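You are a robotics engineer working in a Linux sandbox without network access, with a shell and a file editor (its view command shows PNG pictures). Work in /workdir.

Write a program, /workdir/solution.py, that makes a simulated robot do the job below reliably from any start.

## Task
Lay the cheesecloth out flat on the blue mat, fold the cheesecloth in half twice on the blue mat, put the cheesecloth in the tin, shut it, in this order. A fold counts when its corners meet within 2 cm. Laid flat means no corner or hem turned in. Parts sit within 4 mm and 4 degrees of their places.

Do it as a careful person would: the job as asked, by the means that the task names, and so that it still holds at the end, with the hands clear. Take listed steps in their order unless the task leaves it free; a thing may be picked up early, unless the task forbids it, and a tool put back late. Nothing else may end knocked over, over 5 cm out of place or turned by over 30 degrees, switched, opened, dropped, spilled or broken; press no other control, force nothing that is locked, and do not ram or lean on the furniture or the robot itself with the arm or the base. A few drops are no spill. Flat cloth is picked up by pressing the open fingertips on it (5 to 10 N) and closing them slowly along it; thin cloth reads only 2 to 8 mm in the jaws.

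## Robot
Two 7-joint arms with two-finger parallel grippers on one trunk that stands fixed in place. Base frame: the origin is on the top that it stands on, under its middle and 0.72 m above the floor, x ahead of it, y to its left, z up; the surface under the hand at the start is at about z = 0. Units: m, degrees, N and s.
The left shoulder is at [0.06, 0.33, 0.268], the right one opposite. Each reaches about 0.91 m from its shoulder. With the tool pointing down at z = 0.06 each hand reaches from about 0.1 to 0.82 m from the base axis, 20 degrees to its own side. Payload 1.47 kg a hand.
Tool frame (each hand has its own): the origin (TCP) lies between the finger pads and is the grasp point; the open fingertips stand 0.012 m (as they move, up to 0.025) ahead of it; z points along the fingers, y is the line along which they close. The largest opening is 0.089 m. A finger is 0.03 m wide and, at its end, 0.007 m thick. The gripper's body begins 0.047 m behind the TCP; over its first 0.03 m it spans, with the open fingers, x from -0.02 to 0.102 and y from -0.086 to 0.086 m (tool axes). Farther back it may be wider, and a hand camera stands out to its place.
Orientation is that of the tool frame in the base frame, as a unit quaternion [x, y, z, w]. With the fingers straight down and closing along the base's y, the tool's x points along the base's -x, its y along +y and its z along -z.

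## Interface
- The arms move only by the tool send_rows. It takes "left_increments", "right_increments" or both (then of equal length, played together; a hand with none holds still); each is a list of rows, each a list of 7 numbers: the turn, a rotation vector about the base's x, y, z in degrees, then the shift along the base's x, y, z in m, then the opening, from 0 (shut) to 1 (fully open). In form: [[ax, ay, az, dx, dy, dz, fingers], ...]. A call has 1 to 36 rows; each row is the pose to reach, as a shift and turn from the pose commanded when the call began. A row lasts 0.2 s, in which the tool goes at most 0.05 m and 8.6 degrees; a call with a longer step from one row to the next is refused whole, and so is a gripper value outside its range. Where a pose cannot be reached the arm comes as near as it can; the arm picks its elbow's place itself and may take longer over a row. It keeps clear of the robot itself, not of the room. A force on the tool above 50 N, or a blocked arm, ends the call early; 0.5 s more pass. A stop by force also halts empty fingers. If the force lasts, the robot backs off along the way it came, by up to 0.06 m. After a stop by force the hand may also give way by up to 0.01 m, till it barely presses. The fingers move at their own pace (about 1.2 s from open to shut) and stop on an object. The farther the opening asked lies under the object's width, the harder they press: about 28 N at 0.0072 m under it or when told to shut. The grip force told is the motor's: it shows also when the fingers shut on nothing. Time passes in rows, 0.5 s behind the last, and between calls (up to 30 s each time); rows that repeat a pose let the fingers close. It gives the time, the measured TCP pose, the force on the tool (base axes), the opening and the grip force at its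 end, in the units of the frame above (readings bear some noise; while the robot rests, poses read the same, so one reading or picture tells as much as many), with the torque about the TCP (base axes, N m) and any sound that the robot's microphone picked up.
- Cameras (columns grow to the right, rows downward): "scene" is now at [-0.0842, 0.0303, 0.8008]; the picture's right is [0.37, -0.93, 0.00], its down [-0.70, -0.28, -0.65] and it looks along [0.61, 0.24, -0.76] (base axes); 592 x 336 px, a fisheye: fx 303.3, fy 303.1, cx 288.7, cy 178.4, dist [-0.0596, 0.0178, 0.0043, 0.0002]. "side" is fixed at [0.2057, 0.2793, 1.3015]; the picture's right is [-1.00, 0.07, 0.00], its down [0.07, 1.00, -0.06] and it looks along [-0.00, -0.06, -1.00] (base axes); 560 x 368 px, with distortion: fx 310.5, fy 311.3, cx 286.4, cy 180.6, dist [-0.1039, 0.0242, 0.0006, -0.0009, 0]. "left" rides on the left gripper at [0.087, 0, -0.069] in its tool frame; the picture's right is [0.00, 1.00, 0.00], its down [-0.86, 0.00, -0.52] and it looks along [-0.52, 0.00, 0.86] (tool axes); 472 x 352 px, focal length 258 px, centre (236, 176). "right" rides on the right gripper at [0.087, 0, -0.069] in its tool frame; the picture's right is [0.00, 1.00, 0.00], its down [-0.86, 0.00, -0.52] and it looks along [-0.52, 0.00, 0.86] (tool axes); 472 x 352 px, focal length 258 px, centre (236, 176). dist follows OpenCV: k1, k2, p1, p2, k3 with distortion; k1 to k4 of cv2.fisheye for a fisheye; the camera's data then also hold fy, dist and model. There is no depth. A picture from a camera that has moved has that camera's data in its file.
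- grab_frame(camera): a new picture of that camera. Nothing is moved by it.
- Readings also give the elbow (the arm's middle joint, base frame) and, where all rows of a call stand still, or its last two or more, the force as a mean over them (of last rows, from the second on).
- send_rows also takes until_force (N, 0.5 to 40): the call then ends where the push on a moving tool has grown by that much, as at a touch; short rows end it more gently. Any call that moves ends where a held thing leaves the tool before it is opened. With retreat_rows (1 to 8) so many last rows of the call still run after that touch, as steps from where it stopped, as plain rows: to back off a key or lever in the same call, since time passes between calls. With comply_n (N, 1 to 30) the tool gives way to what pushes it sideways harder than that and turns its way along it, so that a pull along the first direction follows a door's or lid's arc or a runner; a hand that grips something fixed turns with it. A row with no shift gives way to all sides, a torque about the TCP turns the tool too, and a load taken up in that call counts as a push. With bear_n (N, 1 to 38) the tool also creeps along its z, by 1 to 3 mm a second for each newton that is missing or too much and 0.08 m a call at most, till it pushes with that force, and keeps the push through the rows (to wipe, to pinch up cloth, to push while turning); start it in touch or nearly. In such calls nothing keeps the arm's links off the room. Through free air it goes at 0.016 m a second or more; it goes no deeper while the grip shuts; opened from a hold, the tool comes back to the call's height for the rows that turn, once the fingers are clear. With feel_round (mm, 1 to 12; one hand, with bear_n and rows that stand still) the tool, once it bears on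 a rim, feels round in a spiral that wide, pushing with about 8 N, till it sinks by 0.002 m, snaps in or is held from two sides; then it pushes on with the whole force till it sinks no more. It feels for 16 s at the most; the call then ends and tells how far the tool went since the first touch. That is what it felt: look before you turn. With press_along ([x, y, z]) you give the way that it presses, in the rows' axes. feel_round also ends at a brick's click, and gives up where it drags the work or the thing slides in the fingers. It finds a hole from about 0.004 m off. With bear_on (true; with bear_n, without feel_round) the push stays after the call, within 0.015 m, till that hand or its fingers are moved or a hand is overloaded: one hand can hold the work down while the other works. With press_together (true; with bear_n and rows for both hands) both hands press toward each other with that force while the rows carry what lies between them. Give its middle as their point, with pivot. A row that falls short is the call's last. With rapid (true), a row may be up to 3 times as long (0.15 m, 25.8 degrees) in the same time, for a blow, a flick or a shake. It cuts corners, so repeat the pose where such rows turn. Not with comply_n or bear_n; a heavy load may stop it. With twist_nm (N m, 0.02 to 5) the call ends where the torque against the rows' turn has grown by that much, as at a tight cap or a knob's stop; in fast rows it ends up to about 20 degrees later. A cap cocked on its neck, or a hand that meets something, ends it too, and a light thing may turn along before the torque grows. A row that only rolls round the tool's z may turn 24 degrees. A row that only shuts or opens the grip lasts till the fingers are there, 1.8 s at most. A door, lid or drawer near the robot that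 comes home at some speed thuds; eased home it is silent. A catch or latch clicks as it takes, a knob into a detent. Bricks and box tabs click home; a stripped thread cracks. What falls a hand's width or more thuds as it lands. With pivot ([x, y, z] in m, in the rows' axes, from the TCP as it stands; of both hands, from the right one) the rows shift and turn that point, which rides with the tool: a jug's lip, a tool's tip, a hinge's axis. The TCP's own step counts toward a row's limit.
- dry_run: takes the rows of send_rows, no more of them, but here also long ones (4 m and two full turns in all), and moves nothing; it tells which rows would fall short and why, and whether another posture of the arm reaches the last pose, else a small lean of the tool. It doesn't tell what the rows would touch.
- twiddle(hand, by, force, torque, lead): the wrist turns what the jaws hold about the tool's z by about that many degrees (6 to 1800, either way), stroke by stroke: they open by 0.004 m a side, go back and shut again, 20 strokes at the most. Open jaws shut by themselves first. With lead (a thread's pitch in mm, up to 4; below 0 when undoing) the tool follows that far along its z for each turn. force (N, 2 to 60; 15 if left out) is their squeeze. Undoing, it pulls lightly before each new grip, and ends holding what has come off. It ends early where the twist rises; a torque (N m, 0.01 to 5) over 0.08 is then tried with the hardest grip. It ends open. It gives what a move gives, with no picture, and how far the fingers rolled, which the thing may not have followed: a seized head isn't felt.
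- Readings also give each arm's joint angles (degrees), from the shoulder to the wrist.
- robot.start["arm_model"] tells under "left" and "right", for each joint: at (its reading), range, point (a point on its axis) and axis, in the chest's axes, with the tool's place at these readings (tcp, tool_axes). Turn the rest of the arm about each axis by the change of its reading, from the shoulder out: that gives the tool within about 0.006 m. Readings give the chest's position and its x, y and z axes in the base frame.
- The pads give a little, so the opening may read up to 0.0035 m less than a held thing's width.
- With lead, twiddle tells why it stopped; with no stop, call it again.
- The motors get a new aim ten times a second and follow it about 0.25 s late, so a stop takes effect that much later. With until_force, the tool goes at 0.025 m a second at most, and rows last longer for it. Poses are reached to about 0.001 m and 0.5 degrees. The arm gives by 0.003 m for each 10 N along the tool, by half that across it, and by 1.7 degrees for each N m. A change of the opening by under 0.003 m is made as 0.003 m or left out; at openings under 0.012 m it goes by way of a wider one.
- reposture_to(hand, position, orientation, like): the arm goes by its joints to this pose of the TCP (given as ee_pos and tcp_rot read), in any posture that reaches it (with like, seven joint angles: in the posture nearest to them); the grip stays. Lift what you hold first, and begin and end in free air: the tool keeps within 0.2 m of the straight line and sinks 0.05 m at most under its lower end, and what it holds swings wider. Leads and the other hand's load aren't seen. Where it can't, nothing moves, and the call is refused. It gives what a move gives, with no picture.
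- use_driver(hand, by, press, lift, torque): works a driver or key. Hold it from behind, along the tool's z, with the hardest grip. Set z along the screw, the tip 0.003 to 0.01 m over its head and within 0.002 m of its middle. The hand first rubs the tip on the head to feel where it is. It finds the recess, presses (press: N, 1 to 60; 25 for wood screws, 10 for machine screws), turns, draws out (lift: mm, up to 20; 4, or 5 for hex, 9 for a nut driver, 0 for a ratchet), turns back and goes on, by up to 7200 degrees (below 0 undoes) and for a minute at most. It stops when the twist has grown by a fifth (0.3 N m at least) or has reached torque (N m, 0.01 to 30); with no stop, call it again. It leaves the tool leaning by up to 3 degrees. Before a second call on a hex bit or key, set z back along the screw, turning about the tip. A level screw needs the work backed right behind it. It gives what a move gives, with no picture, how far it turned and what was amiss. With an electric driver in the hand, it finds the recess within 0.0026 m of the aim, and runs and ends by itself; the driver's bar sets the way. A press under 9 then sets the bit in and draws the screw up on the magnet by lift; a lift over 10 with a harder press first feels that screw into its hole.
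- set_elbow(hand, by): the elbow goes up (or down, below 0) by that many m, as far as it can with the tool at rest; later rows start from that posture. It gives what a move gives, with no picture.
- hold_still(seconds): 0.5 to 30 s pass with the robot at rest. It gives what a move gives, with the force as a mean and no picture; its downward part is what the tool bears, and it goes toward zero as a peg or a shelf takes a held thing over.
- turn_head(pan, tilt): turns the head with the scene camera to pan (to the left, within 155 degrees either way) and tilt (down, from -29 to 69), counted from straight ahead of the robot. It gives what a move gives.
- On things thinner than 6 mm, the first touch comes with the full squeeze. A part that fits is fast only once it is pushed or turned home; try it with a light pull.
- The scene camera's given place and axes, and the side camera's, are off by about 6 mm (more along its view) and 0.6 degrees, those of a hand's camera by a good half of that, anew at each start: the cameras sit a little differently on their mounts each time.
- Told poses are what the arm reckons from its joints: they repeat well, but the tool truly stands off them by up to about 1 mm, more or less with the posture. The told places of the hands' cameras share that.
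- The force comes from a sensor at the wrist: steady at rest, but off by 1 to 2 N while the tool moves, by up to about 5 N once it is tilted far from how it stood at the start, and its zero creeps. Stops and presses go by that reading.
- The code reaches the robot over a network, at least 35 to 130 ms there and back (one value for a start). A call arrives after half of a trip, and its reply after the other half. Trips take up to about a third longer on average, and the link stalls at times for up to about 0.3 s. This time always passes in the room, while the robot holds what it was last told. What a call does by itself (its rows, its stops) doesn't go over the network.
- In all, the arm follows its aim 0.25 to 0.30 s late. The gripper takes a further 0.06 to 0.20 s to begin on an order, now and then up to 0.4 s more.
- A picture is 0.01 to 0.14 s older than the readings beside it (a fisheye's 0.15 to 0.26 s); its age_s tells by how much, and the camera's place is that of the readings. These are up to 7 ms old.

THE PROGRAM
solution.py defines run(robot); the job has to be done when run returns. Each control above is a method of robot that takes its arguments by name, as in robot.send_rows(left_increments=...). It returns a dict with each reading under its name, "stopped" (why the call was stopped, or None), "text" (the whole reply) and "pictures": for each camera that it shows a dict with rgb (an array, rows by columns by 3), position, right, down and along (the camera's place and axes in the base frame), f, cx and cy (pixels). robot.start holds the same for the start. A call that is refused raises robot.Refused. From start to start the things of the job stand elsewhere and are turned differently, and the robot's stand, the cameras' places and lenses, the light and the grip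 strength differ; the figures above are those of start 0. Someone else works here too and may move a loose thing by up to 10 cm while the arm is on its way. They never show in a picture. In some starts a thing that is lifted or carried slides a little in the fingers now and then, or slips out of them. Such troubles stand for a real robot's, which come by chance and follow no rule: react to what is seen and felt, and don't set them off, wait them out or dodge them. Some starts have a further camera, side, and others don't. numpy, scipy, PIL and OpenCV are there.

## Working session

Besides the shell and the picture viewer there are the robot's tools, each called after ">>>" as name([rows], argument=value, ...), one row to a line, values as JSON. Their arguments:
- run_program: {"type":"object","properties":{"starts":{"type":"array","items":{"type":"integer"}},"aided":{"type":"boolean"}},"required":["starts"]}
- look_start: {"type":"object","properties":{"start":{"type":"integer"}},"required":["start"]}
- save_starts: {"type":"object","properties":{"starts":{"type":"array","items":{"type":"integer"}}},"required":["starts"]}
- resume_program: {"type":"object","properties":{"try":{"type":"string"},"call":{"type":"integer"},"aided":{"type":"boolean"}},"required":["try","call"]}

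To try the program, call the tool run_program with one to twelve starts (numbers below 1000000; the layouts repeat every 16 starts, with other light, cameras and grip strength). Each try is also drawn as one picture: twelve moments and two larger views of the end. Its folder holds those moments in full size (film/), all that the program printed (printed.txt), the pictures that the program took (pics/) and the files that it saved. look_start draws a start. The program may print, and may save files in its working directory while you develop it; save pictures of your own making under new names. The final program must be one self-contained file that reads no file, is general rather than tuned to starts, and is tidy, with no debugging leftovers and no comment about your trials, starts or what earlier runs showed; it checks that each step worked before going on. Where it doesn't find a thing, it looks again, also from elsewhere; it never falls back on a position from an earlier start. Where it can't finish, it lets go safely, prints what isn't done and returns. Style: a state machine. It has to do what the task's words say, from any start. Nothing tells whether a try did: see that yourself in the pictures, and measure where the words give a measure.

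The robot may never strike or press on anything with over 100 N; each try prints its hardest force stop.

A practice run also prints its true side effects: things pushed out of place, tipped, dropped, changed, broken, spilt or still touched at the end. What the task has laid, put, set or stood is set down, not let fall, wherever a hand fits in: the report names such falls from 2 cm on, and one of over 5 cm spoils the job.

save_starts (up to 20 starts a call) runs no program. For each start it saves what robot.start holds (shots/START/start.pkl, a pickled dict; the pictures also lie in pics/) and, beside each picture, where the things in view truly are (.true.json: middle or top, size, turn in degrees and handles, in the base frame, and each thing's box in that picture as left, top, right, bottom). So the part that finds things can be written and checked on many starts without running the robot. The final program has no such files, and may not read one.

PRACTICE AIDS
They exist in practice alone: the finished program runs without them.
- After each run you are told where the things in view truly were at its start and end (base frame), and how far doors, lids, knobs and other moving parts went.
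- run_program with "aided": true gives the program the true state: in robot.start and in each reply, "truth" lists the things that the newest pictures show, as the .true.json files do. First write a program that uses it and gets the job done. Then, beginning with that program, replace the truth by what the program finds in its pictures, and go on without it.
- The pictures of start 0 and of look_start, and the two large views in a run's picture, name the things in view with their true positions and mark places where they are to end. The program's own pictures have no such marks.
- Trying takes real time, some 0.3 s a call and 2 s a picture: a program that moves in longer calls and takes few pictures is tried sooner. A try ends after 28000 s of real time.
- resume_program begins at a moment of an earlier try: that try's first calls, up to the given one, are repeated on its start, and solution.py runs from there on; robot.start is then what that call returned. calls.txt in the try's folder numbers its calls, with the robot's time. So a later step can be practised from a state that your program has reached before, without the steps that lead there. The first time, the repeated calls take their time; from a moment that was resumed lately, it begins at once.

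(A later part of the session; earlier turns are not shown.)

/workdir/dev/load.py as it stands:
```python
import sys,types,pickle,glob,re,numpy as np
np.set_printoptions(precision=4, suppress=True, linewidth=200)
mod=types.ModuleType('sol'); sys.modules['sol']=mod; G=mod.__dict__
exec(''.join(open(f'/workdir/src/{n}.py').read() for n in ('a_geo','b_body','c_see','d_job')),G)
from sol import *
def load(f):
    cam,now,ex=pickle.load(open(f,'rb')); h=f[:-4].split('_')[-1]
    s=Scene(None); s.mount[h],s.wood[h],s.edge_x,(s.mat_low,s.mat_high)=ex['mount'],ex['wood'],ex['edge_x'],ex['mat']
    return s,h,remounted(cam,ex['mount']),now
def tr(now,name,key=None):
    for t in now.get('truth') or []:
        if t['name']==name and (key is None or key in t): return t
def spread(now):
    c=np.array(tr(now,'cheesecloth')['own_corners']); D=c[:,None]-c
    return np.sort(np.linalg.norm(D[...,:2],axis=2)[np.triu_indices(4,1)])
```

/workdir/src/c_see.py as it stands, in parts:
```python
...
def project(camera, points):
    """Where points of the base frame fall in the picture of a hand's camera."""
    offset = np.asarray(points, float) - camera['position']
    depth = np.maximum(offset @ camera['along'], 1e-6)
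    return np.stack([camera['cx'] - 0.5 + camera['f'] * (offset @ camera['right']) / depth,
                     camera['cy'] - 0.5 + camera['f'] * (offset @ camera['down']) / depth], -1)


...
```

```bash
cd /workdir; for i in 10 11 15 16 20 22; do echo "#### x$i"; cat src/x$i.py | cut -c1-220; done | head -330
```

```text
#### x10
exec(open('/workdir/src/z_exp.py').read())
def _run(robot):
    job = self = resumed(robot, '030'); job.stage = FOLDED_TWICE; STATE[0] = 'x'
    job.cloth = job.scene.cloth('left', job.scene.camera('left'))
    body, fingers, scene, cloth, box = self.body, self.fingers, self.scene, self.cloth, self.cloth.box()
    tin = Box(np.array(truth(body, 'tin', 'centre')['centre'][:2]), 0, TIN_SIDE, TIN_SIDE)
    own('start')
    yaw = wrap(box.yaw, 90); V = RUN % 3
    def put(here, out, diagonal, drop, end):
        def raised(back, z): return {'left': body.eased('left', [*(here.tips[:2] - out * back), z], here.yaw)}
        def over_tin(offset, z): return {'left': body.eased('left', [*(tin.middle + diagonal * offset), z], here.yaw + wrap(heading(diagonal) - heading(out)), spare=0.4)}
        fingers.carry(raised(0.005, 0.025), raised(0.04, 0.06), speed=0.1); own('peek', True)
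        fingers.carry(raised(0.1, drop + 0.08), speed=0.1)
        first = end - drop - 0.003
        fingers.carry(over_tin(first, drop + 0.08), speed=0.12, wait=3); own('hang', True)
        fingers.carry(over_tin(first, drop + 0.025), over_tin(first + 0.04, drop - 0.025), over_tin(end - 0.047, 0.075), over_tin(end - 0.012, 0.04), over_tin(end, 0.014), speed=0.08, wait=1)
        own('land', True)
        fingers.unscoop(['left'], diagonal, 0.35); own('freed')
        body.withdraw(['left']); own('end')
        scene.look('left', tin.middle, 0.28, [-180]); own('look', True)
    if V == 1:
        out = unit(yaw - 135); log('RES fold corner')
        down = fingers.scoop({'left': Spot(cloth.rim(box.corner_toward(out), out), -out, -225, 0)}, 2); own('scooped')
        put(down['left'], out, unit(-135), 0.175, 0.066)
    elif V == 2:
        log('RES long press, far edge')
        out, left = unit(yaw), unit(yaw + 90)
        tip = cloth.by_corner(cloth.rim(box.middle, left), left, out, 0.015) - 0.008 * left
        pose = Pose.tips_at([*tip, 0.014], -180)
        body.hover({'left': pose}, 0.0); body.move({'left': pose})
        body.call('send_rows', left_increments=[[0] * 7] * 8, bear_n=10, bear_on=True); own('pressed')
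        body.call('hold_still', seconds=30); own('pressed30')
        body.move({'left': pose.moved(0.04 * UP)}); own('up')
        body.call('hold_still', seconds=30); own('rest30')
        spot = cloth.by_corner(cloth.rim(box.middle, out), out, left, 0.035)
        down = fingers.scoop({'left': Spot(spot, -out, -270, 0)}, 3); own('scooped', True)
        put(down['left'], out, unit(20), 0.15, 0.05)
    else:
        log('RES stepwise')
        out = unit(yaw + 45); edge = cloth.rim(box.corner_toward(out), out); w = 0.046
        pose = Pose.tips_at([*(edge - out * (TAKE - w / 2)), 0.010], -225 + yaw, -out * 4)
        body.hover({'left': pose}, w / JAW); body.move({'left': pose}, speed=0.1)
        for w2 in (0.038, 0.03, 0.022, 0.014, 0.0):
            fingers.rub({'left': -out * (w - w2) / 2}, w / JAW, w2 / JAW, 14); w = w2; own('w%d' % (w * 1e3), True)
            c = np.array(truth(body, 'cheesecloth')['own_corners']); face = body.pose('left').tips[:2] @ out + body.gap('left') / 2
            log('RES     beyond face', ((c[:, :2] @ out - face) * 1e3).round(), 'z', c[:, 2])
        put(body.pose('left'), out, unit(45), 0.175, 0.06)
#### x11
exec(open('/workdir/src/z_exp.py').read())
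N = start_no()
def setup(job):
    job.MOST_SETBACKS = 3
    job.take_lid = lambda: None
    rec = job.recover
    def recover():
        return None if job.stage == HEAP and DONE else rec()
    job.recover = recover
DONE = []
def fold_twice(self):
    DONE.append(1); STATE[0] = 'fold_twice'; log(f"{self.body.now['time']:.1f} == fold_twice (stage 2; call {len(open('moves.txt').readlines())})")
    body, fingers, scene, box = self.body, self.fingers, self.scene, self.cloth.box()
    fast = N % 2; log('RES fold2 fast', fast); own('strip')
    along = unit(90 + wrap(box.yaw - 90, 180))
    ahead = unit(heading(along) - 90)
    right_end, left_end = self.cloth.rim(box.middle, -along), self.cloth.rim(box.middle, along)
    far, near = self.cloth.by_corner(right_end, -along, ahead, 0.017), self.cloth.by_corner(right_end, -along, -ahead, 0.012)
    target = self.cloth.by_corner(left_end, along, ahead, 0.017)
    body.go('left', body.eased('left', [*(far + 0.2 * along), 0.1], -180))
    down = fingers.scoop({'left': Spot(far, along, -180, 90), 'right': Spot(near, along, 0, 90)}, 2, TAKE, {'right': 14 * ahead}); own('scooped')
    start, beside = down['left'].tips[:2], (down['right'].tips - down['left'].tips)[:2] @ ahead * ahead
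    def at(place, z, left_pitch, right_pitch, opening=0.0):
        poses = {'left': Pose.tips_at([*place, z], down['left'].yaw, left_pitch * along - 4 * ahead),
                 'right': Pose.tips_at([*(place + beside), z + 0.005], down['right'].yaw, right_pitch * along + 13 * ahead)}
        return {h: pose.moved(pose.rot.apply([0, -SIDES[h] * opening * JAW / 2, 0])) for h, pose in poses.items()}
    self.cloth_at = target - 0.075 * along - 0.06 * ahead
    openings = np.array([0.15, 0.3, 0.45, 0.45])
    if fast:
        self.stage = FOLDED_TWICE
        landing = target - (TAKE + 0.001) * along
        st = [at(start + 0.015 * along, 0.035, 5, 8), at(start + 0.05 * along, 0.06, 0, 8), at((start + landing) / 2, 0.085, -8, 8), at(landing - 0.045 * along, 0.07, -10, 12), at(landing - 0.01 * along, 0.04, -6, 14), a
        rows = body.route({h: [s[h] for s in st] for h in HANDS}, 0.23, 38); n = len(rows['left'])
        body.play({h: rows[h] + rows[h][-1:] + [at(landing, 0.014, 9 * o, 15 + 11 * o, o)[h] for o in openings] for h in HANDS}, dict.fromkeys(HANDS, np.r_[np.zeros(n + 1), openings]))
    else:
        fingers.check_layers(down, along); own('peek'); self.stage = FOLDED_TWICE
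        fingers.carry(at((start + target - TAKE * along) / 2, 0.085, -10, 8), at(target - (TAKE + 0.05) * along, 0.07, -12, 12), speed=0.1)
        cloth = scene.cloth('left', scene.camera('left'))
        if cloth and length(cloth.by_corner(target, along, ahead, 0.017) - target) < 0.02:
            target = cloth.by_corner(target, along, ahead, 0.017)
        landing = target - (TAKE + 0.001) * along
        fingers.carry(at(landing - 0.01 * along, 0.04, -8, 14), at(landing, 0.014, 0, 15), speed=0.08, wait=1); own('land')
        body.play({h: [at(landing, 0.014, 9 * o, 15 + 11 * o, o)[h] for o in openings] for h in HANDS}, dict.fromkeys(HANDS, openings))
    own('open', True)
    body.move({'right': body.pose('right').moved(-0.02 * UP)}, speed=0.025, until_force=3); log('RES pin', body.pose('right').tips)
    body.move({'left': [at(p, 0.0095, 5, 0, 0.45)['left'] for p in (landing, target + 0.008 * along)]}, speed=0.04); own('swept')
    press = at(target - 0.008 * along, 0.011, 5, 0, 0.45)['left']
    body.move({'left': [body.pose('left').moved(0.03 * UP), press.moved(0.03 * UP)]}); own('lifted', True)
    body.move({'left': press}, speed=0.08)
    body.call('send_rows', left_increments=[[0] * 6 + [0.45]] * 6, bear_n=8, bear_on=True)
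    body.move({'right': [at(p, 0.011, 4, 22, 0.45)['right'] for p in (landing, target + 0.005 * along)]}, speed=0.04)
    body.call('hold_still', seconds=20)
    body.move({h: body.pose(h).moved(0.05 * UP) for h in HANDS}); own('pressed')
    body.move({'right': body.pose('right').moved([0, -0.25, 0.04])}, may_lean=True)
    return self.assess
def stow(self):
    STATE[0] = 'stow'; log(f"{self.body.now['time']:.1f} == stow (stage 3; call {len(open('moves.txt').readlines())})")
    body, fingers, scene, box = self.body, self.fingers, self.scene, self.cloth.box()
    tin = self.tin = scene.find_tin(self.tin)
    take = (0.03, 0.04, 0.035)[N % 3]; pitch = 25; log('RES stow', take)
    out, drop = unit(wrap(box.yaw, 90) + 45), CLOTH_SIDE / math.sqrt(2) + 0.005 - take
    down = fingers.scoop({'left': Spot(self.cloth.rim(box.corner_toward(out), out), -out, -225, heading(-out))}, 4, take); own('scooped')
    fingers.check_layers(down, -out); own('peek')
    here, diagonal = down['left'], unit(tin.yaw + 45)
    def over_tin(offset, z):
        return {'left': body.eased('left', [*(tin.middle + diagonal * offset), z], here.yaw + wrap(heading(diagonal) - heading(out)), lean=-pitch * diagonal, spare=0.4)}
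    fingers.carry({'left': body.eased('left', [*(here.tips[:2] - out * 0.1), drop + 0.08], here.yaw, lean=-pitch * out, spare=0.4)}, speed=0.1)
    fingers.carry(over_tin(-0.095, drop + 0.08), speed=0.12, wait=3); own('hang', True)
    body.call('hold_still', seconds=15)
    end = 0.095 - take
    fingers.carry(over_tin(-0.095, drop + 0.025), over_tin(-0.06, drop - 0.025), over_tin(end - 0.047, 0.075), over_tin(end - 0.012, 0.04), over_tin(end, 0.016), speed=0.08); own('land')
    fingers.unscoop(['left'], diagonal, 0.27)
    body.move({'left': body.pose('left').moved(0.05 * UP)}); own('freed', True)
    tips = np.array(truth(body, 'cheesecloth')['own_corners'])[:, :2].mean(0)
    press = Pose.tips_at([*(tips - 0.012 * diagonal), 0.014], body.pose('left').yaw)
    body.move({'left': press.moved(0.045 * UP)}, grips={'left': 0.0}, wait=2); body.move({'left': press}, speed=0.08)
    body.call('send_rows', left_increments=[[0] * 7] * 6, bear_n=8, bear_on=True)
    body.call('hold_still', seconds=20)
    body.withdraw(['left']); own('pressed')
    return self.check_stowed
Job.fold_twice, Job.stow = fold_twice, stow
#### x15
exec(open('/workdir/src/z_exp.py').read())
def shot(tag):
    b = JOB[0].body; r = b.robot.grab_frame(camera='scene'); cv2.imwrite(f's_{tag}.png', r['pictures']['scene']['rgb'][..., ::-1])
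def fold_m(self, take, off):
    body, fingers, scene, cloth, box = self.body, self.fingers, self.scene, self.cloth, self.cloth.box()
    along = unit(90 + wrap(box.yaw - 90, 180)); ahead = unit(heading(along) - 90)
    middle = (cloth.rim(box.middle, -along) + cloth.rim(box.middle, along)) / 2
    far, near = cloth.rim(middle - off * along, ahead), cloth.rim(middle, -ahead) + 0.012 * ahead
    wide = (take + 0.006) / JAW
    tilt = lambda o: math.degrees(math.atan2(0.0022, max(o * JAW, 0.008) + 0.005))
    L = Pose.tips_at([*(far - ahead * (take - wide * JAW / 2)), MAT_TOP + 0.007], heading(ahead) - 90, -tilt(wide) * ahead)
    R = fingers.on_edge(Pose.tips_at([*near, MAT_TOP + 0.008], heading(ahead), 22 * ahead))
    log('RES room', L.room_to(R))
    body.hover({'left': L}, wide); body.move({'left': L}, speed=0.1)
    fingers.rub({'left': -ahead}, wide, 0.0, 14, tilt); own('scooped')
    body.hover({'right': R}, PINCH); body.move({'right': R}, speed=0.1)
    fingers.rub({'right': np.zeros(2)}, PINCH, 0.0, 8); own('pinched'); shot('pinched')
    down = {h: body.pose(h) for h in HANDS}
    def at(dy, z): return {h: p.moved([*(along * dy), z - p.tips[2]]) for h, p in down.items()}
    fingers.carry(at(0, 0.06), speed=0.08); own('tent', True); shot('tent')
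    fingers.carry(at(-0.02, 0.165), speed=0.1)
    fingers.carry(at(-0.14, 0.165), speed=0.12, wait=2); own('hang', True); shot('hang')
    fingers.carry(at(-0.08, 0.105), speed=0.1); own('touch'); shot('touch')
    fingers.carry(at(0.02, 0.045), at(0.06, 0.018), speed=0.1); own('land', True); shot('land')
    here = body.pose('right')
    body.play({'right': [here] * 5}, {'right': np.array([0.12, 0.25, 0.35, 0.45, 0.45])})
    fingers.unscoop(['left'], ahead, 0.35); own('opened')
    body.move({h: body.pose(h).moved(0.05 * UP) for h in HANDS}); own('freed'); shot('freed')
    body.move({'right': body.pose('right').moved([0, -0.25, 0.04])}, may_lean=True)
    self.stage, self.cloth_at = FOLDED_TWICE, middle
def stow_c(self, out0, take):
    body, fingers, scene, box = self.body, self.fingers, self.scene, self.cloth.box()
    self.tin = Box(np.array(truth(body, 'blue mat')['top'][:2]) + [0.077, 0.34], 0, TIN_SIDE, TIN_SIDE)
    out, drop = unit(wrap(box.yaw, 90) + out0), CLOTH_SIDE / math.sqrt(2) + 0.005 - take
    down = fingers.scoop({'left': Spot(self.cloth.rim(box.corner_toward(out), out), -out, -180, heading(-out))}, 4, take); own('scooped')
    here = down['left']
    fingers.carry({'left': body.eased('left', [*(here.tips[:2] - out * 0.1), drop + 0.08], here.yaw)}, speed=0.1); own('lifted'); shot('lifted')
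    def over_tin(offset, z, lean):
        diagonal, yaw = unit(self.tin.yaw + out0), here.yaw + wrap(self.tin.yaw + out0 - heading(out))
        return {'left': body.eased('left', [*(self.tin.middle + diagonal * offset), z], yaw, lean=-lean * diagonal, spare=0.4)}
    end, diagonal = 0.1 - take, unit(self.tin.yaw + out0)
    fingers.carry(over_tin(-0.095, drop + 0.08, 15), speed=0.12, wait=3); own('over'); shot('over')
    fingers.carry(*(over_tin(offset, z, 15) for offset, z in ((-0.095, drop + 0.025), (-0.06, drop - 0.025))), speed=0.08); own('touch'); shot('tin')
    fingers.carry(*(over_tin(offset, z, 15) for offset, z in ((end - 0.047, 0.075), (end - 0.012, 0.04), (end, 0.016))), speed=0.08); own('land')
    fingers.unscoop(['left'], diagonal, 0.3); body.withdraw(['left']); own('freed')
    scene.look('left', self.tin.middle, 0.3); own('end')
def _run(robot):
    job = self = resumed(robot, '037'); job.stage = FOLDED_ONCE; STATE[0] = 'x'
    job.body.call('turn_head', pan=25, tilt=55)
    try:
        job.cloth = job.find_cloth(); own('strip')
        fold_m(job, 0.04, 0.015)
        STATE[0] = 'assess'; job.cloth = job.find_cloth(); own('packet'); STATE[0] = 'x'
        stow_c(job, 135, 0.04)
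    finally:
        os.system('grep RES log.txt | cut -c1-130 >> printed.txt')
#### x16
exec(open('/workdir/src/z_exp.py').read())
def shot(tag):
    b = JOB[0].body; r = b.robot.grab_frame(camera='scene'); cv2.imwrite(f's_{tag}.png', r['pictures']['scene']['rgb'][..., ::-1])
def fold_x(self, V):
    body, fingers, scene, box = self.body, self.fingers, self.scene, self.cloth.box()
    along = unit(90 + wrap(box.yaw - 90, 180))
    ahead, askew = unit(heading(along) - 90), unit(heading(along) + STRIP_SKEW)
    right_end, left_end = self.cloth.rim(box.middle, -along), self.cloth.rim(box.middle, along)
    far, near = (self.cloth.by_corner(right_end, -along, side, 0.012) for side in (ahead, -ahead))
    target = self.cloth.by_corner(left_end, along, ahead, 0.009)
    body.go('left', body.eased('left', [*(far + 0.2 * along), 0.1], -180))
    down = fingers.scoop({'left': Spot(far, askew, -180, 90), 'right': Spot(near, along, 0, 90)}, 2, STRIP_TAKE, {'right': 14 * ahead}); own('scooped')
    start, beside = down['left'].tips[:2], ((down['right'].tips - down['left'].tips)[:2] @ ahead + 0.006) * ahead
    onward = unit(heading(along) - STRIP_SKEW)
    def at(place, z, left_pitch, right_pitch, opening=0.0):
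        poses = {'left': Pose.tips_at([*place, z], down['left'].yaw - 2 * STRIP_SKEW, left_pitch * onward - 4 * ahead),
                 'right': Pose.tips_at([*(place + beside), z + 0.005], down['right'].yaw, right_pitch * along + 13 * ahead)}
        return {h: pose.moved(pose.rot.apply([0, -SIDES[h] * opening * JAW / 2, 0])) for h, pose in poses.items()}
    self.stage, self.cloth_at = FOLDED_TWICE, target - 0.075 * along - 0.06 * ahead
    landing = target - (STRIP_TAKE + 0.001) * onward; openings = np.array([0.15, 0.3, 0.45, 0.45])
    P = -45 if V == 'A' else 0
    fingers.carry({h: p.moved([*(0.005 * along), 0.02]) for h, p in down.items()}, {h: p.moved([*(0.04 * along), 0.055]) for h, p in down.items()}, speed=0.1)
    fingers.carry(at((start + landing) / 2, 0.085, P / 2 - 10, 8), at(landing - 0.05 * along, 0.07, P - 12, 12), speed=0.1)
    fingers.carry(at(landing - 0.01 * along, 0.04, P - 8, 14), at(landing, 0.016 if P else 0.014, P, 15), speed=0.08, wait=1); own('land')
    body.play({h: [at(landing, 0.016 if P else 0.014, P + 9 * o, 15 + 11 * o, o)[h] for o in openings] for h in HANDS}, dict.fromkeys(HANDS, openings)); own('open')
    body.move({'right': [at(p, 0.011, 4, 22, 0.45)['right'] for p in (landing, landing + (STRIP_TAKE + 0.006) * along)]}, speed=0.04)
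    if P: body.move({'left': body.pose('left').moved([*(0.03 * onward), 0.01])})
    body.move({h: body.pose(h).moved(0.05 * UP) for h in HANDS})
    body.move({'right': body.pose('right').moved([0, -0.25, 0.04])}, may_lean=True); own('up')
    yaw = down['left'].yaw - 2 * STRIP_SKEW
    def knead(back, out, shut, out2):
        pose = Pose.tips_at([*(target - back * onward), 0.012], yaw)
        body.move({'left': pose.moved(0.04 * UP)}, grips={'left': 0.0}, wait=2); body.move({'left': pose}, speed=0.05)
        fingers.rub({'left': -onward}, 0.0, out, 7); own('stroked')
        if shut is not None:
            fingers.rub({'left': -onward}, out, shut, 7); own('humped')
            fingers.rub({'left': -onward}, shut, out2, 5); own('restroked')
        body.move({'left': body.pose('left').moved(0.04 * UP)}); own('kneaded')
    if V == 'A': knead(0.06, 0.5, None, 0)
    if V == 'W': knead(0.06, 0.5, 0.0, 0.55)
    if V == 'X': knead(0.075, 0.6, 0.0, 0.66)
def stow_c(self, out0, take):
    body, fingers, scene, box = self.body, self.fingers, self.scene, self.cloth.box()
    self.tin = Box(np.array(truth(body, 'blue mat')['top'][:2]) + [0.077, 0.34], 0, TIN_SIDE, TIN_SIDE)
    out, drop = unit(wrap(box.yaw, 90) + out0), CLOTH_SIDE / math.sqrt(2) + 0.005 - take
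    down = fingers.scoop({'left': Spot(self.cloth.rim(box.corner_toward(out), out), -out, -180, heading(-out))}, 4, take); own('scooped')
    here = down['left']
    fingers.carry({'left': body.eased('left', [*(here.tips[:2] - out * 0.1), drop + 0.08], here.yaw)}, speed=0.1); own('lifted'); shot('lifted')
    def over_tin(offset, z, lean):
        diagonal, yaw = unit(self.tin.yaw + out0), here.yaw + wrap(self.tin.yaw + out0 - heading(out))
        return {'left': body.eased('left', [*(self.tin.middle + diagonal * offset), z], yaw, lean=-lean * diagonal, spare=0.4)}
    end, diagonal = 0.1 - take, unit(self.tin.yaw + out0)
    fingers.carry(over_tin(-0.095, drop + 0.08, 15), speed=0.12, wait=3); own('over')
    fingers.carry(*(over_tin(offset, z, 15) for offset, z in ((-0.095, drop + 0.025), (-0.06, drop - 0.025))), speed=0.08); own('touch')
    fingers.carry(*(over_tin(offset, z, 15) for offset, z in ((end - 0.047, 0.075), (end - 0.012, 0.04), (end, 0.016))), speed=0.08); own('land')
    fingers.unscoop(['left'], diagonal, 0.3); body.withdraw(['left']); own('freed')
    scene.look('left', self.tin.middle, 0.3); own('end')
def _run(robot):
    job = self = resumed(robot, '037'); job.stage = FOLDED_ONCE; STATE[0] = 'x'
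    job.body.call('turn_head', pan=25, tilt=55)
    V = 'WAX'[RUN % 3]; log('RES', V)
    try:
        job.cloth = job.find_cloth(); own('strip')
        fold_x(job, V)
        STATE[0] = 'assess'; job.cloth = job.find_cloth(); own('packet'); STATE[0] = 'x'
        stow_c(job, -135, 0.04)
    finally:
        os.system('sh /workdir/dev/res.sh . | cut -c1-130 >> printed.txt')
#### x20
exec(open('/workdir/src/z_exp.py').read())
def shot(tag):
    b = JOB[0].body; r = b.robot.grab_frame(camera='scene'); cv2.imwrite(f's_{tag}.png', r['pictures']['scene']['rgb'][..., ::-1])
def into_tin(self, out, take, lean, letgo):
    body, fingers, scene = self.body, self.fingers, self.scene
    here = body.pose('left'); drop = CLOTH_SIDE / math.sqrt(2) + 0.005 - take
    def over_tin(offset, z, lean):
        diagonal, yaw = unit(self.tin.yaw + 45), here.yaw + wrap(self.tin.yaw + 45 - heading(out))
        return {'left': body.eased('left', [*(self.tin.middle + diagonal * offset), z], yaw, lean=-lean * diagonal, spare=0.4)}
    end, diagonal = 0.095 - take, unit(self.tin.yaw + 45)
    fingers.carry(over_tin(-0.095, drop + 0.08, lean), speed=0.12, wait=3); own('over', True); shot('over')
    fingers.carry(*(over_tin(offset, z, lean) for offset, z in ((-0.095, drop + 0.025), (-0.06, drop - 0.025), (end - 0.047, 0.075), (end - 0.012, 0.04), (end, 0.014))), speed=0.08); own('land')
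    letgo(diagonal); own('freed', True)
    yaw = wrist_yaw('left', self.tin.middle, self.tin.yaw - 225)
    body.move({'left': body.pose('left').moved(0.045 * UP)})
    pose = body.eased('left', [*(self.tin.middle + diagonal * 0.04), 0.013], yaw, lean=3 * diagonal, spare=0.4)
    body.move({'left': pose.moved(0.045 * UP)}, grips={'left': 0.0}, wait=2); body.move({'left': pose}, speed=0.05)
    fingers.rub({'left': -diagonal}, 0.0, 0.55, 10, lambda opening: np.interp(opening, [0.45, 0.55], [0, 6])); own('stroked')
    body.move({'left': body.pose('left').moved(0.03 * UP)}); own('smoothed', True)
    pose = body.eased('left', [*(self.tin.middle + diagonal * 0.078), 0.012], yaw, spare=0.4)
    body.move({'left': pose.moved(0.035 * UP).moved([*(-0.02 * diagonal), 0])}, grips={'left': 0.1}, wait=2); body.move({'left': pose}, speed=0.05)
    body.play({'left': [pose] * 12}, bear_n=36); own('pressed')
    body.withdraw(['left']); scene.look('left', self.tin.middle, 0.3); own('end')
def astride(self, d):
    body, fingers, scene, box = self.body, self.fingers, self.scene, self.cloth.box()
    out = unit(wrap(box.yaw, 90) + 45); tip = box.corner_toward(out)
    yaw = wrist_yaw('left', tip, heading(out) + 180)
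    pose = Pose.tips_at([*(tip - out * d), MAT_TOP + 0.008], yaw)
    body.hover({'left': pose}, 1.0); own('hover', True)
    body.move({'left': pose}, speed=0.1)
    fingers.rub({'left': np.zeros(2)}, 1.0, 0.5, 10); own('half', True)
    fingers.rub({'left': np.zeros(2)}, 0.5, 0.0, 10); own('shut', True); shot('shut')
    here = body.pose('left')
    fingers.carry({'left': here.moved([*(-0.005 * out), 0.02])}, {'left': here.moved([*(-0.04 * out), 0.055])}, speed=0.1); own('peek', True)
    fingers.carry({'left': body.eased('left', [*(here.tips[:2] - out * 0.1), 0.245], here.yaw)}, speed=0.1); own('lifted'); shot('lifted')
    into_tin(self, out, d + 0.015, 10, lambda diagonal: fingers.release(['left'], 0.8))
def pushed(self, L):
    body, fingers, scene, box = self.body, self.fingers, self.scene, self.cloth.box()
    ahead = unit(wrap(box.yaw, 90)); near = self.cloth.rim(box.middle, -ahead); far = self.cloth.rim(box.middle, ahead)
    pose = fingers.on_edge(body.eased('left', [*(near - ahead * 0.012), MAT_TOP + 0.012], -180 + heading(ahead), ahead, spare=0.3))
    body.hover({'left': pose}, 1.0); body.move({'left': pose}, speed=0.1)
    here = body.pose('left'); by = scene.edge_x + 0.035 - far[0] + 0.007
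    body.play({'left': [here] * 3}, bear_n=6)
    for k in range(2):
        here = body.pose('left')
        body.play(body.route({'left': here.moved([by / 2, 0, 0])}, 0.04, 38), bear_n=6); own('push', True)
    body.withdraw(['left']); scene.look('left', box.middle + [by, 0], 0.28, [-180]); own('pushed'); shot('pushed')
    c = np.array(truth(body, 'cheesecloth')['own_corners']); tip = c[0]
    if tip[0] < scene.edge_x + 0.02: return
    out = unit(45); yaw = wrist_yaw('left', tip, -225)
    def at(inward, z): return Pose.tips_at([*(tip[:2] - out * inward), z], yaw, -out * L)
    body.go('left', at(-0.03, 0.12))
    body.move({'left': [at(-0.03, 0.0), at(0.022, -0.002)]}, grips={'left': 0.6}, speed=0.1); own('ready', True); shot('ready')
    fingers.rub
    body.play({'left': [at(0.022, -0.002 + 0.002 * k) for k in range(6)]}, {'left': np.array([0.45, 0.3, 0.15, 0, 0, 0])}); body.set_grips({'left': 0.0}); own('shut', True); shot('shut')
    fingers.carry({'left': at(0.03, 0.05)}, {'left': body.eased('left', [*(tip[:2] - out * 0.12), 0.245], yaw, lean=-25 * out)}, speed=0.1); own('lifted'); shot('lifted')
    into_tin(self, out, 0.025, 25, lambda diagonal: fingers.release(['left'], 0.45, diagonal))
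def _run(robot):
    job = self = resumed(robot, '035'); job.stage = FOLDED_TWICE; STATE[0] = 'x'
    job.body.call('turn_head', pan=35, tilt=50)
    V = 'CAB'[RUN % 3]; log('RES', V)
    try:
        self.tin = Box(np.array([0.402, 0.59]), 0, TIN_SIDE, TIN_SIDE)
        job.cloth = job.find_cloth(); own('packet')
        pushed(job, 60) if V == 'A' else astride(job, 0.024 if V == 'B' else 0.012)
    finally:
        os.system('sh /workdir/dev/res.sh . | cut -c1-130 >> printed.txt')
#### x22
exec(open('/workdir/src/z_exp.py').read())
N = start_no()
def setup(job):
    rec = job.recover
    def recover():
```

```bash
cd /workdir; cat dev/t39.py; ls runs/052_start270 runs/052_start270/film; tail -32 runs/052_start270/moves.txt | cut -c1-260
```

```text
from load import *
import sys
from PIL import Image
ims=[]
for d in sorted(sum((glob.glob(f'/workdir/runs/{r}_*') for r in sys.argv[1:]),[])):
    fs=sorted(glob.glob(d+'/p0*_left.pkl'))
    for i,f in enumerate(fs[1:],1):
        if 'assess' in f and ('fold_twice' in fs[i-1] or 'flatten' in fs[i-1]):
            s,h,cam,now=load(f); c=s.cloth('left',cam); b=c.box()
            if b.length>0.2: continue
            o=np.array(tr(now,'cheesecloth')['own_corners']); D=o[:,None]-o
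            px=project(cam,[[*b.middle,0.005]])[0].round().astype(int); im=cam['rgb'][max(0,px[1]-105):px[1]+95,max(0,px[0]-100):px[0]+100].copy()
            im=cv2.resize(im,(260,260),interpolation=cv2.INTER_CUBIC)
            cv2.putText(im,f'{d[-3:]} cr{c.crease()*1e3:.0f} {np.linalg.norm(D[...,:2],axis=2).max()*1e3:.0f}/{np.linalg.norm(D,axis=2).max()*1e3:.0f} {b.length*1e3:.0f}x{b.width*1e3:.0f}',(2,14),0,0.5,(255,0,0),1); ims.append(im)
n=6; ims+=[np.zeros_like(ims[0])]*(-len(ims)%n)
Image.fromarray(np.vstack([np.hstack(ims[i:i+n]) for i in range(0,len(ims),n)])).save('../pics/m.png')
runs/052_start270:
calls.txt
film
film.png
log.txt
moves.txt
p001_survey_right.pkl
p002_survey_right.pkl
p003_survey_right.pkl
p004_survey_right.pkl
p005_survey_left.pkl
p006_survey_left.pkl
p007_survey_left.pkl
p008_survey_left.pkl
p009_assess_right.pkl
p010_take_trailing_corner_left.pkl
p011_take_side_corner_left.pkl
p012_assess_right.pkl
p013_assess_left.pkl
p014_fold_twice_left.pkl
p015_fold_twice_left.pkl
p016_fold_twice_left.pkl
p017_flatten_left.pkl
p018_assess_left.pkl
p019_stow_left.pkl
p020_stow_left.pkl
p021_stow_left.pkl
p022_stow_left.pkl
p023_settle_left.pkl
p024_settle_left.pkl
p025_settle_left.pkl
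p026_settle_left.pkl
p027_check_stowed_left.pkl
p028_check_stowed_left.pkl
pics
printed.txt
solution.py

runs/052_start270/film:
00_0s.png
01_18s.png
02_32s.png
03_56s.png
04_78s.png
05_99s.png
06_112s.png
07_141s.png
08_169s.png
09_204s.png
10_240s.png
11_280s.png
227.7 +1.6 send_rows move<check_layers<stow | l [0.4071 0.2499 0.0547] -139 [ 0. -0.] g6.8 J[13, -6, 0, 151, 0, 34, 54] F[0.2, -0.1, -0.1]
227.7 +0.0 grab_frame picture<camera<check_layers<stow
230.3 +2.6 send_rows move<carry<stow | l [0.3624 0.2108 0.2454] -139 [-5.  2.] g6.8 J[16, -25, 5, 133, 2, 77, 61] F[-0.1, -0.1, 0.0]
233.3 +3.0 send_rows move<carry<stow | l [0.3753 0.4622 0.2648] -135 [1. 7.] g6.8 J[2, -32, -16, 135, -15, 73, 37] F[0.0, -0.2, -0.1]
233.3 +0.0 grab_frame picture<camera<stow
235.2 +1.9 send_rows move<carry<stow | l [0.3367 0.4223 0.2574] -135 [-7. -7.] g6.8 J[3, -30, -20, 133, -5, 84, 32] F[0.2, -0.1, -0.2]
240.2 +5.0 send_rows move<carry<stow | l [0.4552 0.5431 0.0138] -135 [-7. -7.] g6.8 J[-1, 24, -29, 122, 18, 48, 2] F[0.1, -0.1, 0.0]
243.7 +3.5 send_rows release<stow | l [0.4553 0.5431 0.0137] -135 [-7. -7.] g70.7 J[-1, 24, -29, 122, 18, 48, 2] F[-0.2, -0.5, -0.3]
244.9 +1.2 send_rows move<withdraw<stow | l [0.4551 0.5428 0.104 ] -135 [ 0. -0.] g70.7 J[5, 4, -34, 130, 4, 46, 13] F[0.3, -0.2, -0.1]
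246.3 +1.4 reposture_to reposture<go<look<search<find_tin<see_stowed | l [0.4508 0.5367 0.2863] -135 [0. 0.] g70.7 J[-26, -7, -2, 111, 0, 76, 17] F[0.1, -0.5, -0.1]
247.5 +1.2 send_rows set_grips<go<look<search<find_tin<see_stowed | l [0.4505 0.5376 0.2861] -135 [-0.  0.] g88.7 J[-26, -7, -2, 111, 0, 76, 17] F[0.1, -0.2, 0.0]
247.5 +0.0 grab_frame picture<camera<look<search<find_tin<see_stowed
247.5 +0.0 grab_frame picture<camera<see_stowed<settle
250.3 +2.8 reposture_to reposture<hover<smooth<settle | l [0.4377 0.5345 0.1029] -225 [-0.  0.] g88.7 J[-23, 1, -5, 134, 0, 46, -73] F[0.0, -0.1, 0.0]
251.5 +1.2 send_rows move<hover<smooth<settle | l [0.4379 0.5348 0.0632] -225 [3. 2.] g12.8 J[-23, 4, -5, 139, 0, 34, -73] F[0.0, -0.1, -0.2]
252.3 +0.8 send_rows set_grips<smooth<settle | l [0.4379 0.5347 0.0631] -225 [3. 2.] g0.0 J[-23, 4, -5, 139, 0, 34, -73] F[0.0, -0.2, -0.1]
253.9 +1.6 send_rows move<smooth<settle | l [0.4378 0.5342 0.0128] -225 [2. 2.] g0.0 J[-28, 11, 0, 140, -3, 25, -71] F[0.0, -0.1, 0.5]
256.4 +2.5 send_rows rub<smooth<settle | l [0.4528 0.55   0.0063] -225 [-3. -3.] g41.2 J[-31, 18, 1, 129, 1, 36, -76] F[0.3, 0.1, 6.2]
261.0 +4.6 send_rows smooth<settle | l [0.4533 0.5505 0.0058] -225 [-3. -3.] g41.6 J[-31, 19, 1, 129, 1, 36, -76] F[-0.1, -0.3, 9.8]
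262.2 +1.2 send_rows move<withdraw<smooth<settle | l [0.4508 0.5485 0.0901] -225 [-0. -0.] g40.3 J[-30, 5, 1, 131, 0, 44, -74] F[-0.4, 0.0, 0.2]
263.9 +1.7 send_rows move<go<look<search<find_tin | l [0.3947 0.499  0.2671] -225 [ 11. -10.] g88.7 J[-30, -23, -5, 131, 13, 70, -84] F[0.0, 0.0, 0.3]
263.9 +0.0 grab_frame picture<camera<look<search<find_tin<see_stowed
263.9 +0.0 grab_frame picture<camera<see_stowed<settle
266.5 +2.6 send_rows move<hover<smooth<settle | l [0.446  0.5455 0.0634] -225 [2. 2.] g0.0 J[-28, 6, 0, 136, -1, 35, -73] F[0.3, 0.0, 0.2]
268.0 +1.5 send_rows set_grips<smooth<settle | l [0.4462 0.5454 0.0634] -225 [2. 2.] g0.0 J[-28, 6, 0, 136, -1, 35, -73] F[0.0, -0.1, 0.1]
269.6 +1.6 send_rows move<smooth<settle | l [0.4465 0.5448 0.0119] -225 [2. 2.] g0.0 J[-28, 13, -1, 137, -2, 27, -72] F[0.2, -0.4, 0.3]
272.8 +3.2 send_rows rub<smooth<settle | l [0.4634 0.5596 0.0077] -225 [-3. -2.] g40.9 J[-30, 20, 0, 126, 1, 37, -76] F[-0.4, 0.6, 4.9]
277.3 +4.5 send_rows smooth<settle | l [0.4642 0.5595 0.0068] -225 [-3. -2.] g41.2 J[-30, 20, 0, 126, 1, 37, -76] F[-0.1, -1.2, 9.0]
278.6 +1.3 send_rows move<withdraw<smooth<settle | l [0.4616 0.5592 0.0914] -225 [-0. -1.] g40.3 J[-30, 8, 0, 127, 1, 46, -76] F[-0.1, -0.2, 0.1]
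280.2 +1.6 send_rows move<go<look<search<find_tin | l [0.3928 0.4976 0.266 ] -225 [ 11. -10.] g88.7 J[-31, -24, -5, 132, 13, 70, -84] F[0.3, -0.1, 0.2]
280.2 +0.0 grab_frame picture<camera<look<search<find_tin<see_stowed
280.2 +0.0 grab_frame picture<camera<see_stowed<check_stowed
```

```bash
cd /workdir/dev; cat load.py; cat > t40.py <<'E'
from load import *
import sys
from PIL import Image
rows=[]
for d in sorted(sum((glob.glob(f'/workdir/runs/{r}*') for r in sys.argv[1:]),[])):
    fs=[f for f in sorted(glob.glob(d+'/p0*_left.pkl')) if 'settle' in f or 'check_stowed' in f]
    ims=[]; last=None
    for f in fs:
        s,h,cam,now=load(f)
        o=np.array(tr(now,'cheesecloth')['own_corners']); D=o[:,None]-o
        if last is not None and np.abs(o-last).max()<0.0006: continue
        last=o
        t=[x for x in now['truth'] if x['name']=='tin' and 'centre' in x][0]['centre']
        g=np.arange(0.115,-0.115,-0.001); X,Y=np.meshgrid(t[0]+g,t[1]+g,indexing='ij')
        px=project(cam,np.stack([X,Y,np.full_like(X,0.008)],-1)).astype(np.float32)
        im=cv2.remap(cam['rgb'],px[...,0],px[...,1],cv2.INTER_CUBIC).copy()
        cv2.putText(im,f'{d[-3:]} {np.linalg.norm(D[...,:2],axis=2).max()*1e3:.0f}/{np.linalg.norm(D,axis=2).max()*1e3:.0f}',(2,222),0,0.5,(255,0,0),1); ims.append(im)
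    if ims: rows.append(np.hstack((ims+[np.zeros_like(ims[0])]*3)[:3]))
rows+=[np.zeros_like(rows[0])]*(len(rows)%2)
Image.fromarray(np.vstack([np.hstack(rows[i:i+2]) for i in range(0,len(rows),2)])).save('../pics/m.png')
E
python3 t40.py 052
```

```text
import sys,types,pickle,glob,re,numpy as np
np.set_printoptions(precision=4, suppress=True, linewidth=200)
mod=types.ModuleType('sol'); sys.modules['sol']=mod; G=mod.__dict__
exec(''.join(open(f'/workdir/src/{n}.py').read() for n in ('a_geo','b_body','c_see','d_job')),G)
from sol import *
def load(f):
    cam,now,ex=pickle.load(open(f,'rb')); h=f[:-4].split('_')[-1]
    s=Scene(None); s.mount[h],s.wood[h],s.edge_x,(s.mat_low,s.mat_high)=ex['mount'],ex['wood'],ex['edge_x'],ex['mat']
    return s,h,remounted(cam,ex['mount']),now
def tr(now,name,key=None):
    for t in now.get('truth') or []:
        if t['name']==name and (key is None or key in t): return t
def spread(now):
    c=np.array(tr(now,'cheesecloth')['own_corners']); D=c[:,None]-c
    return np.sort(np.linalg.norm(D[...,:2],axis=2)[np.triu_indices(4,1)])
```

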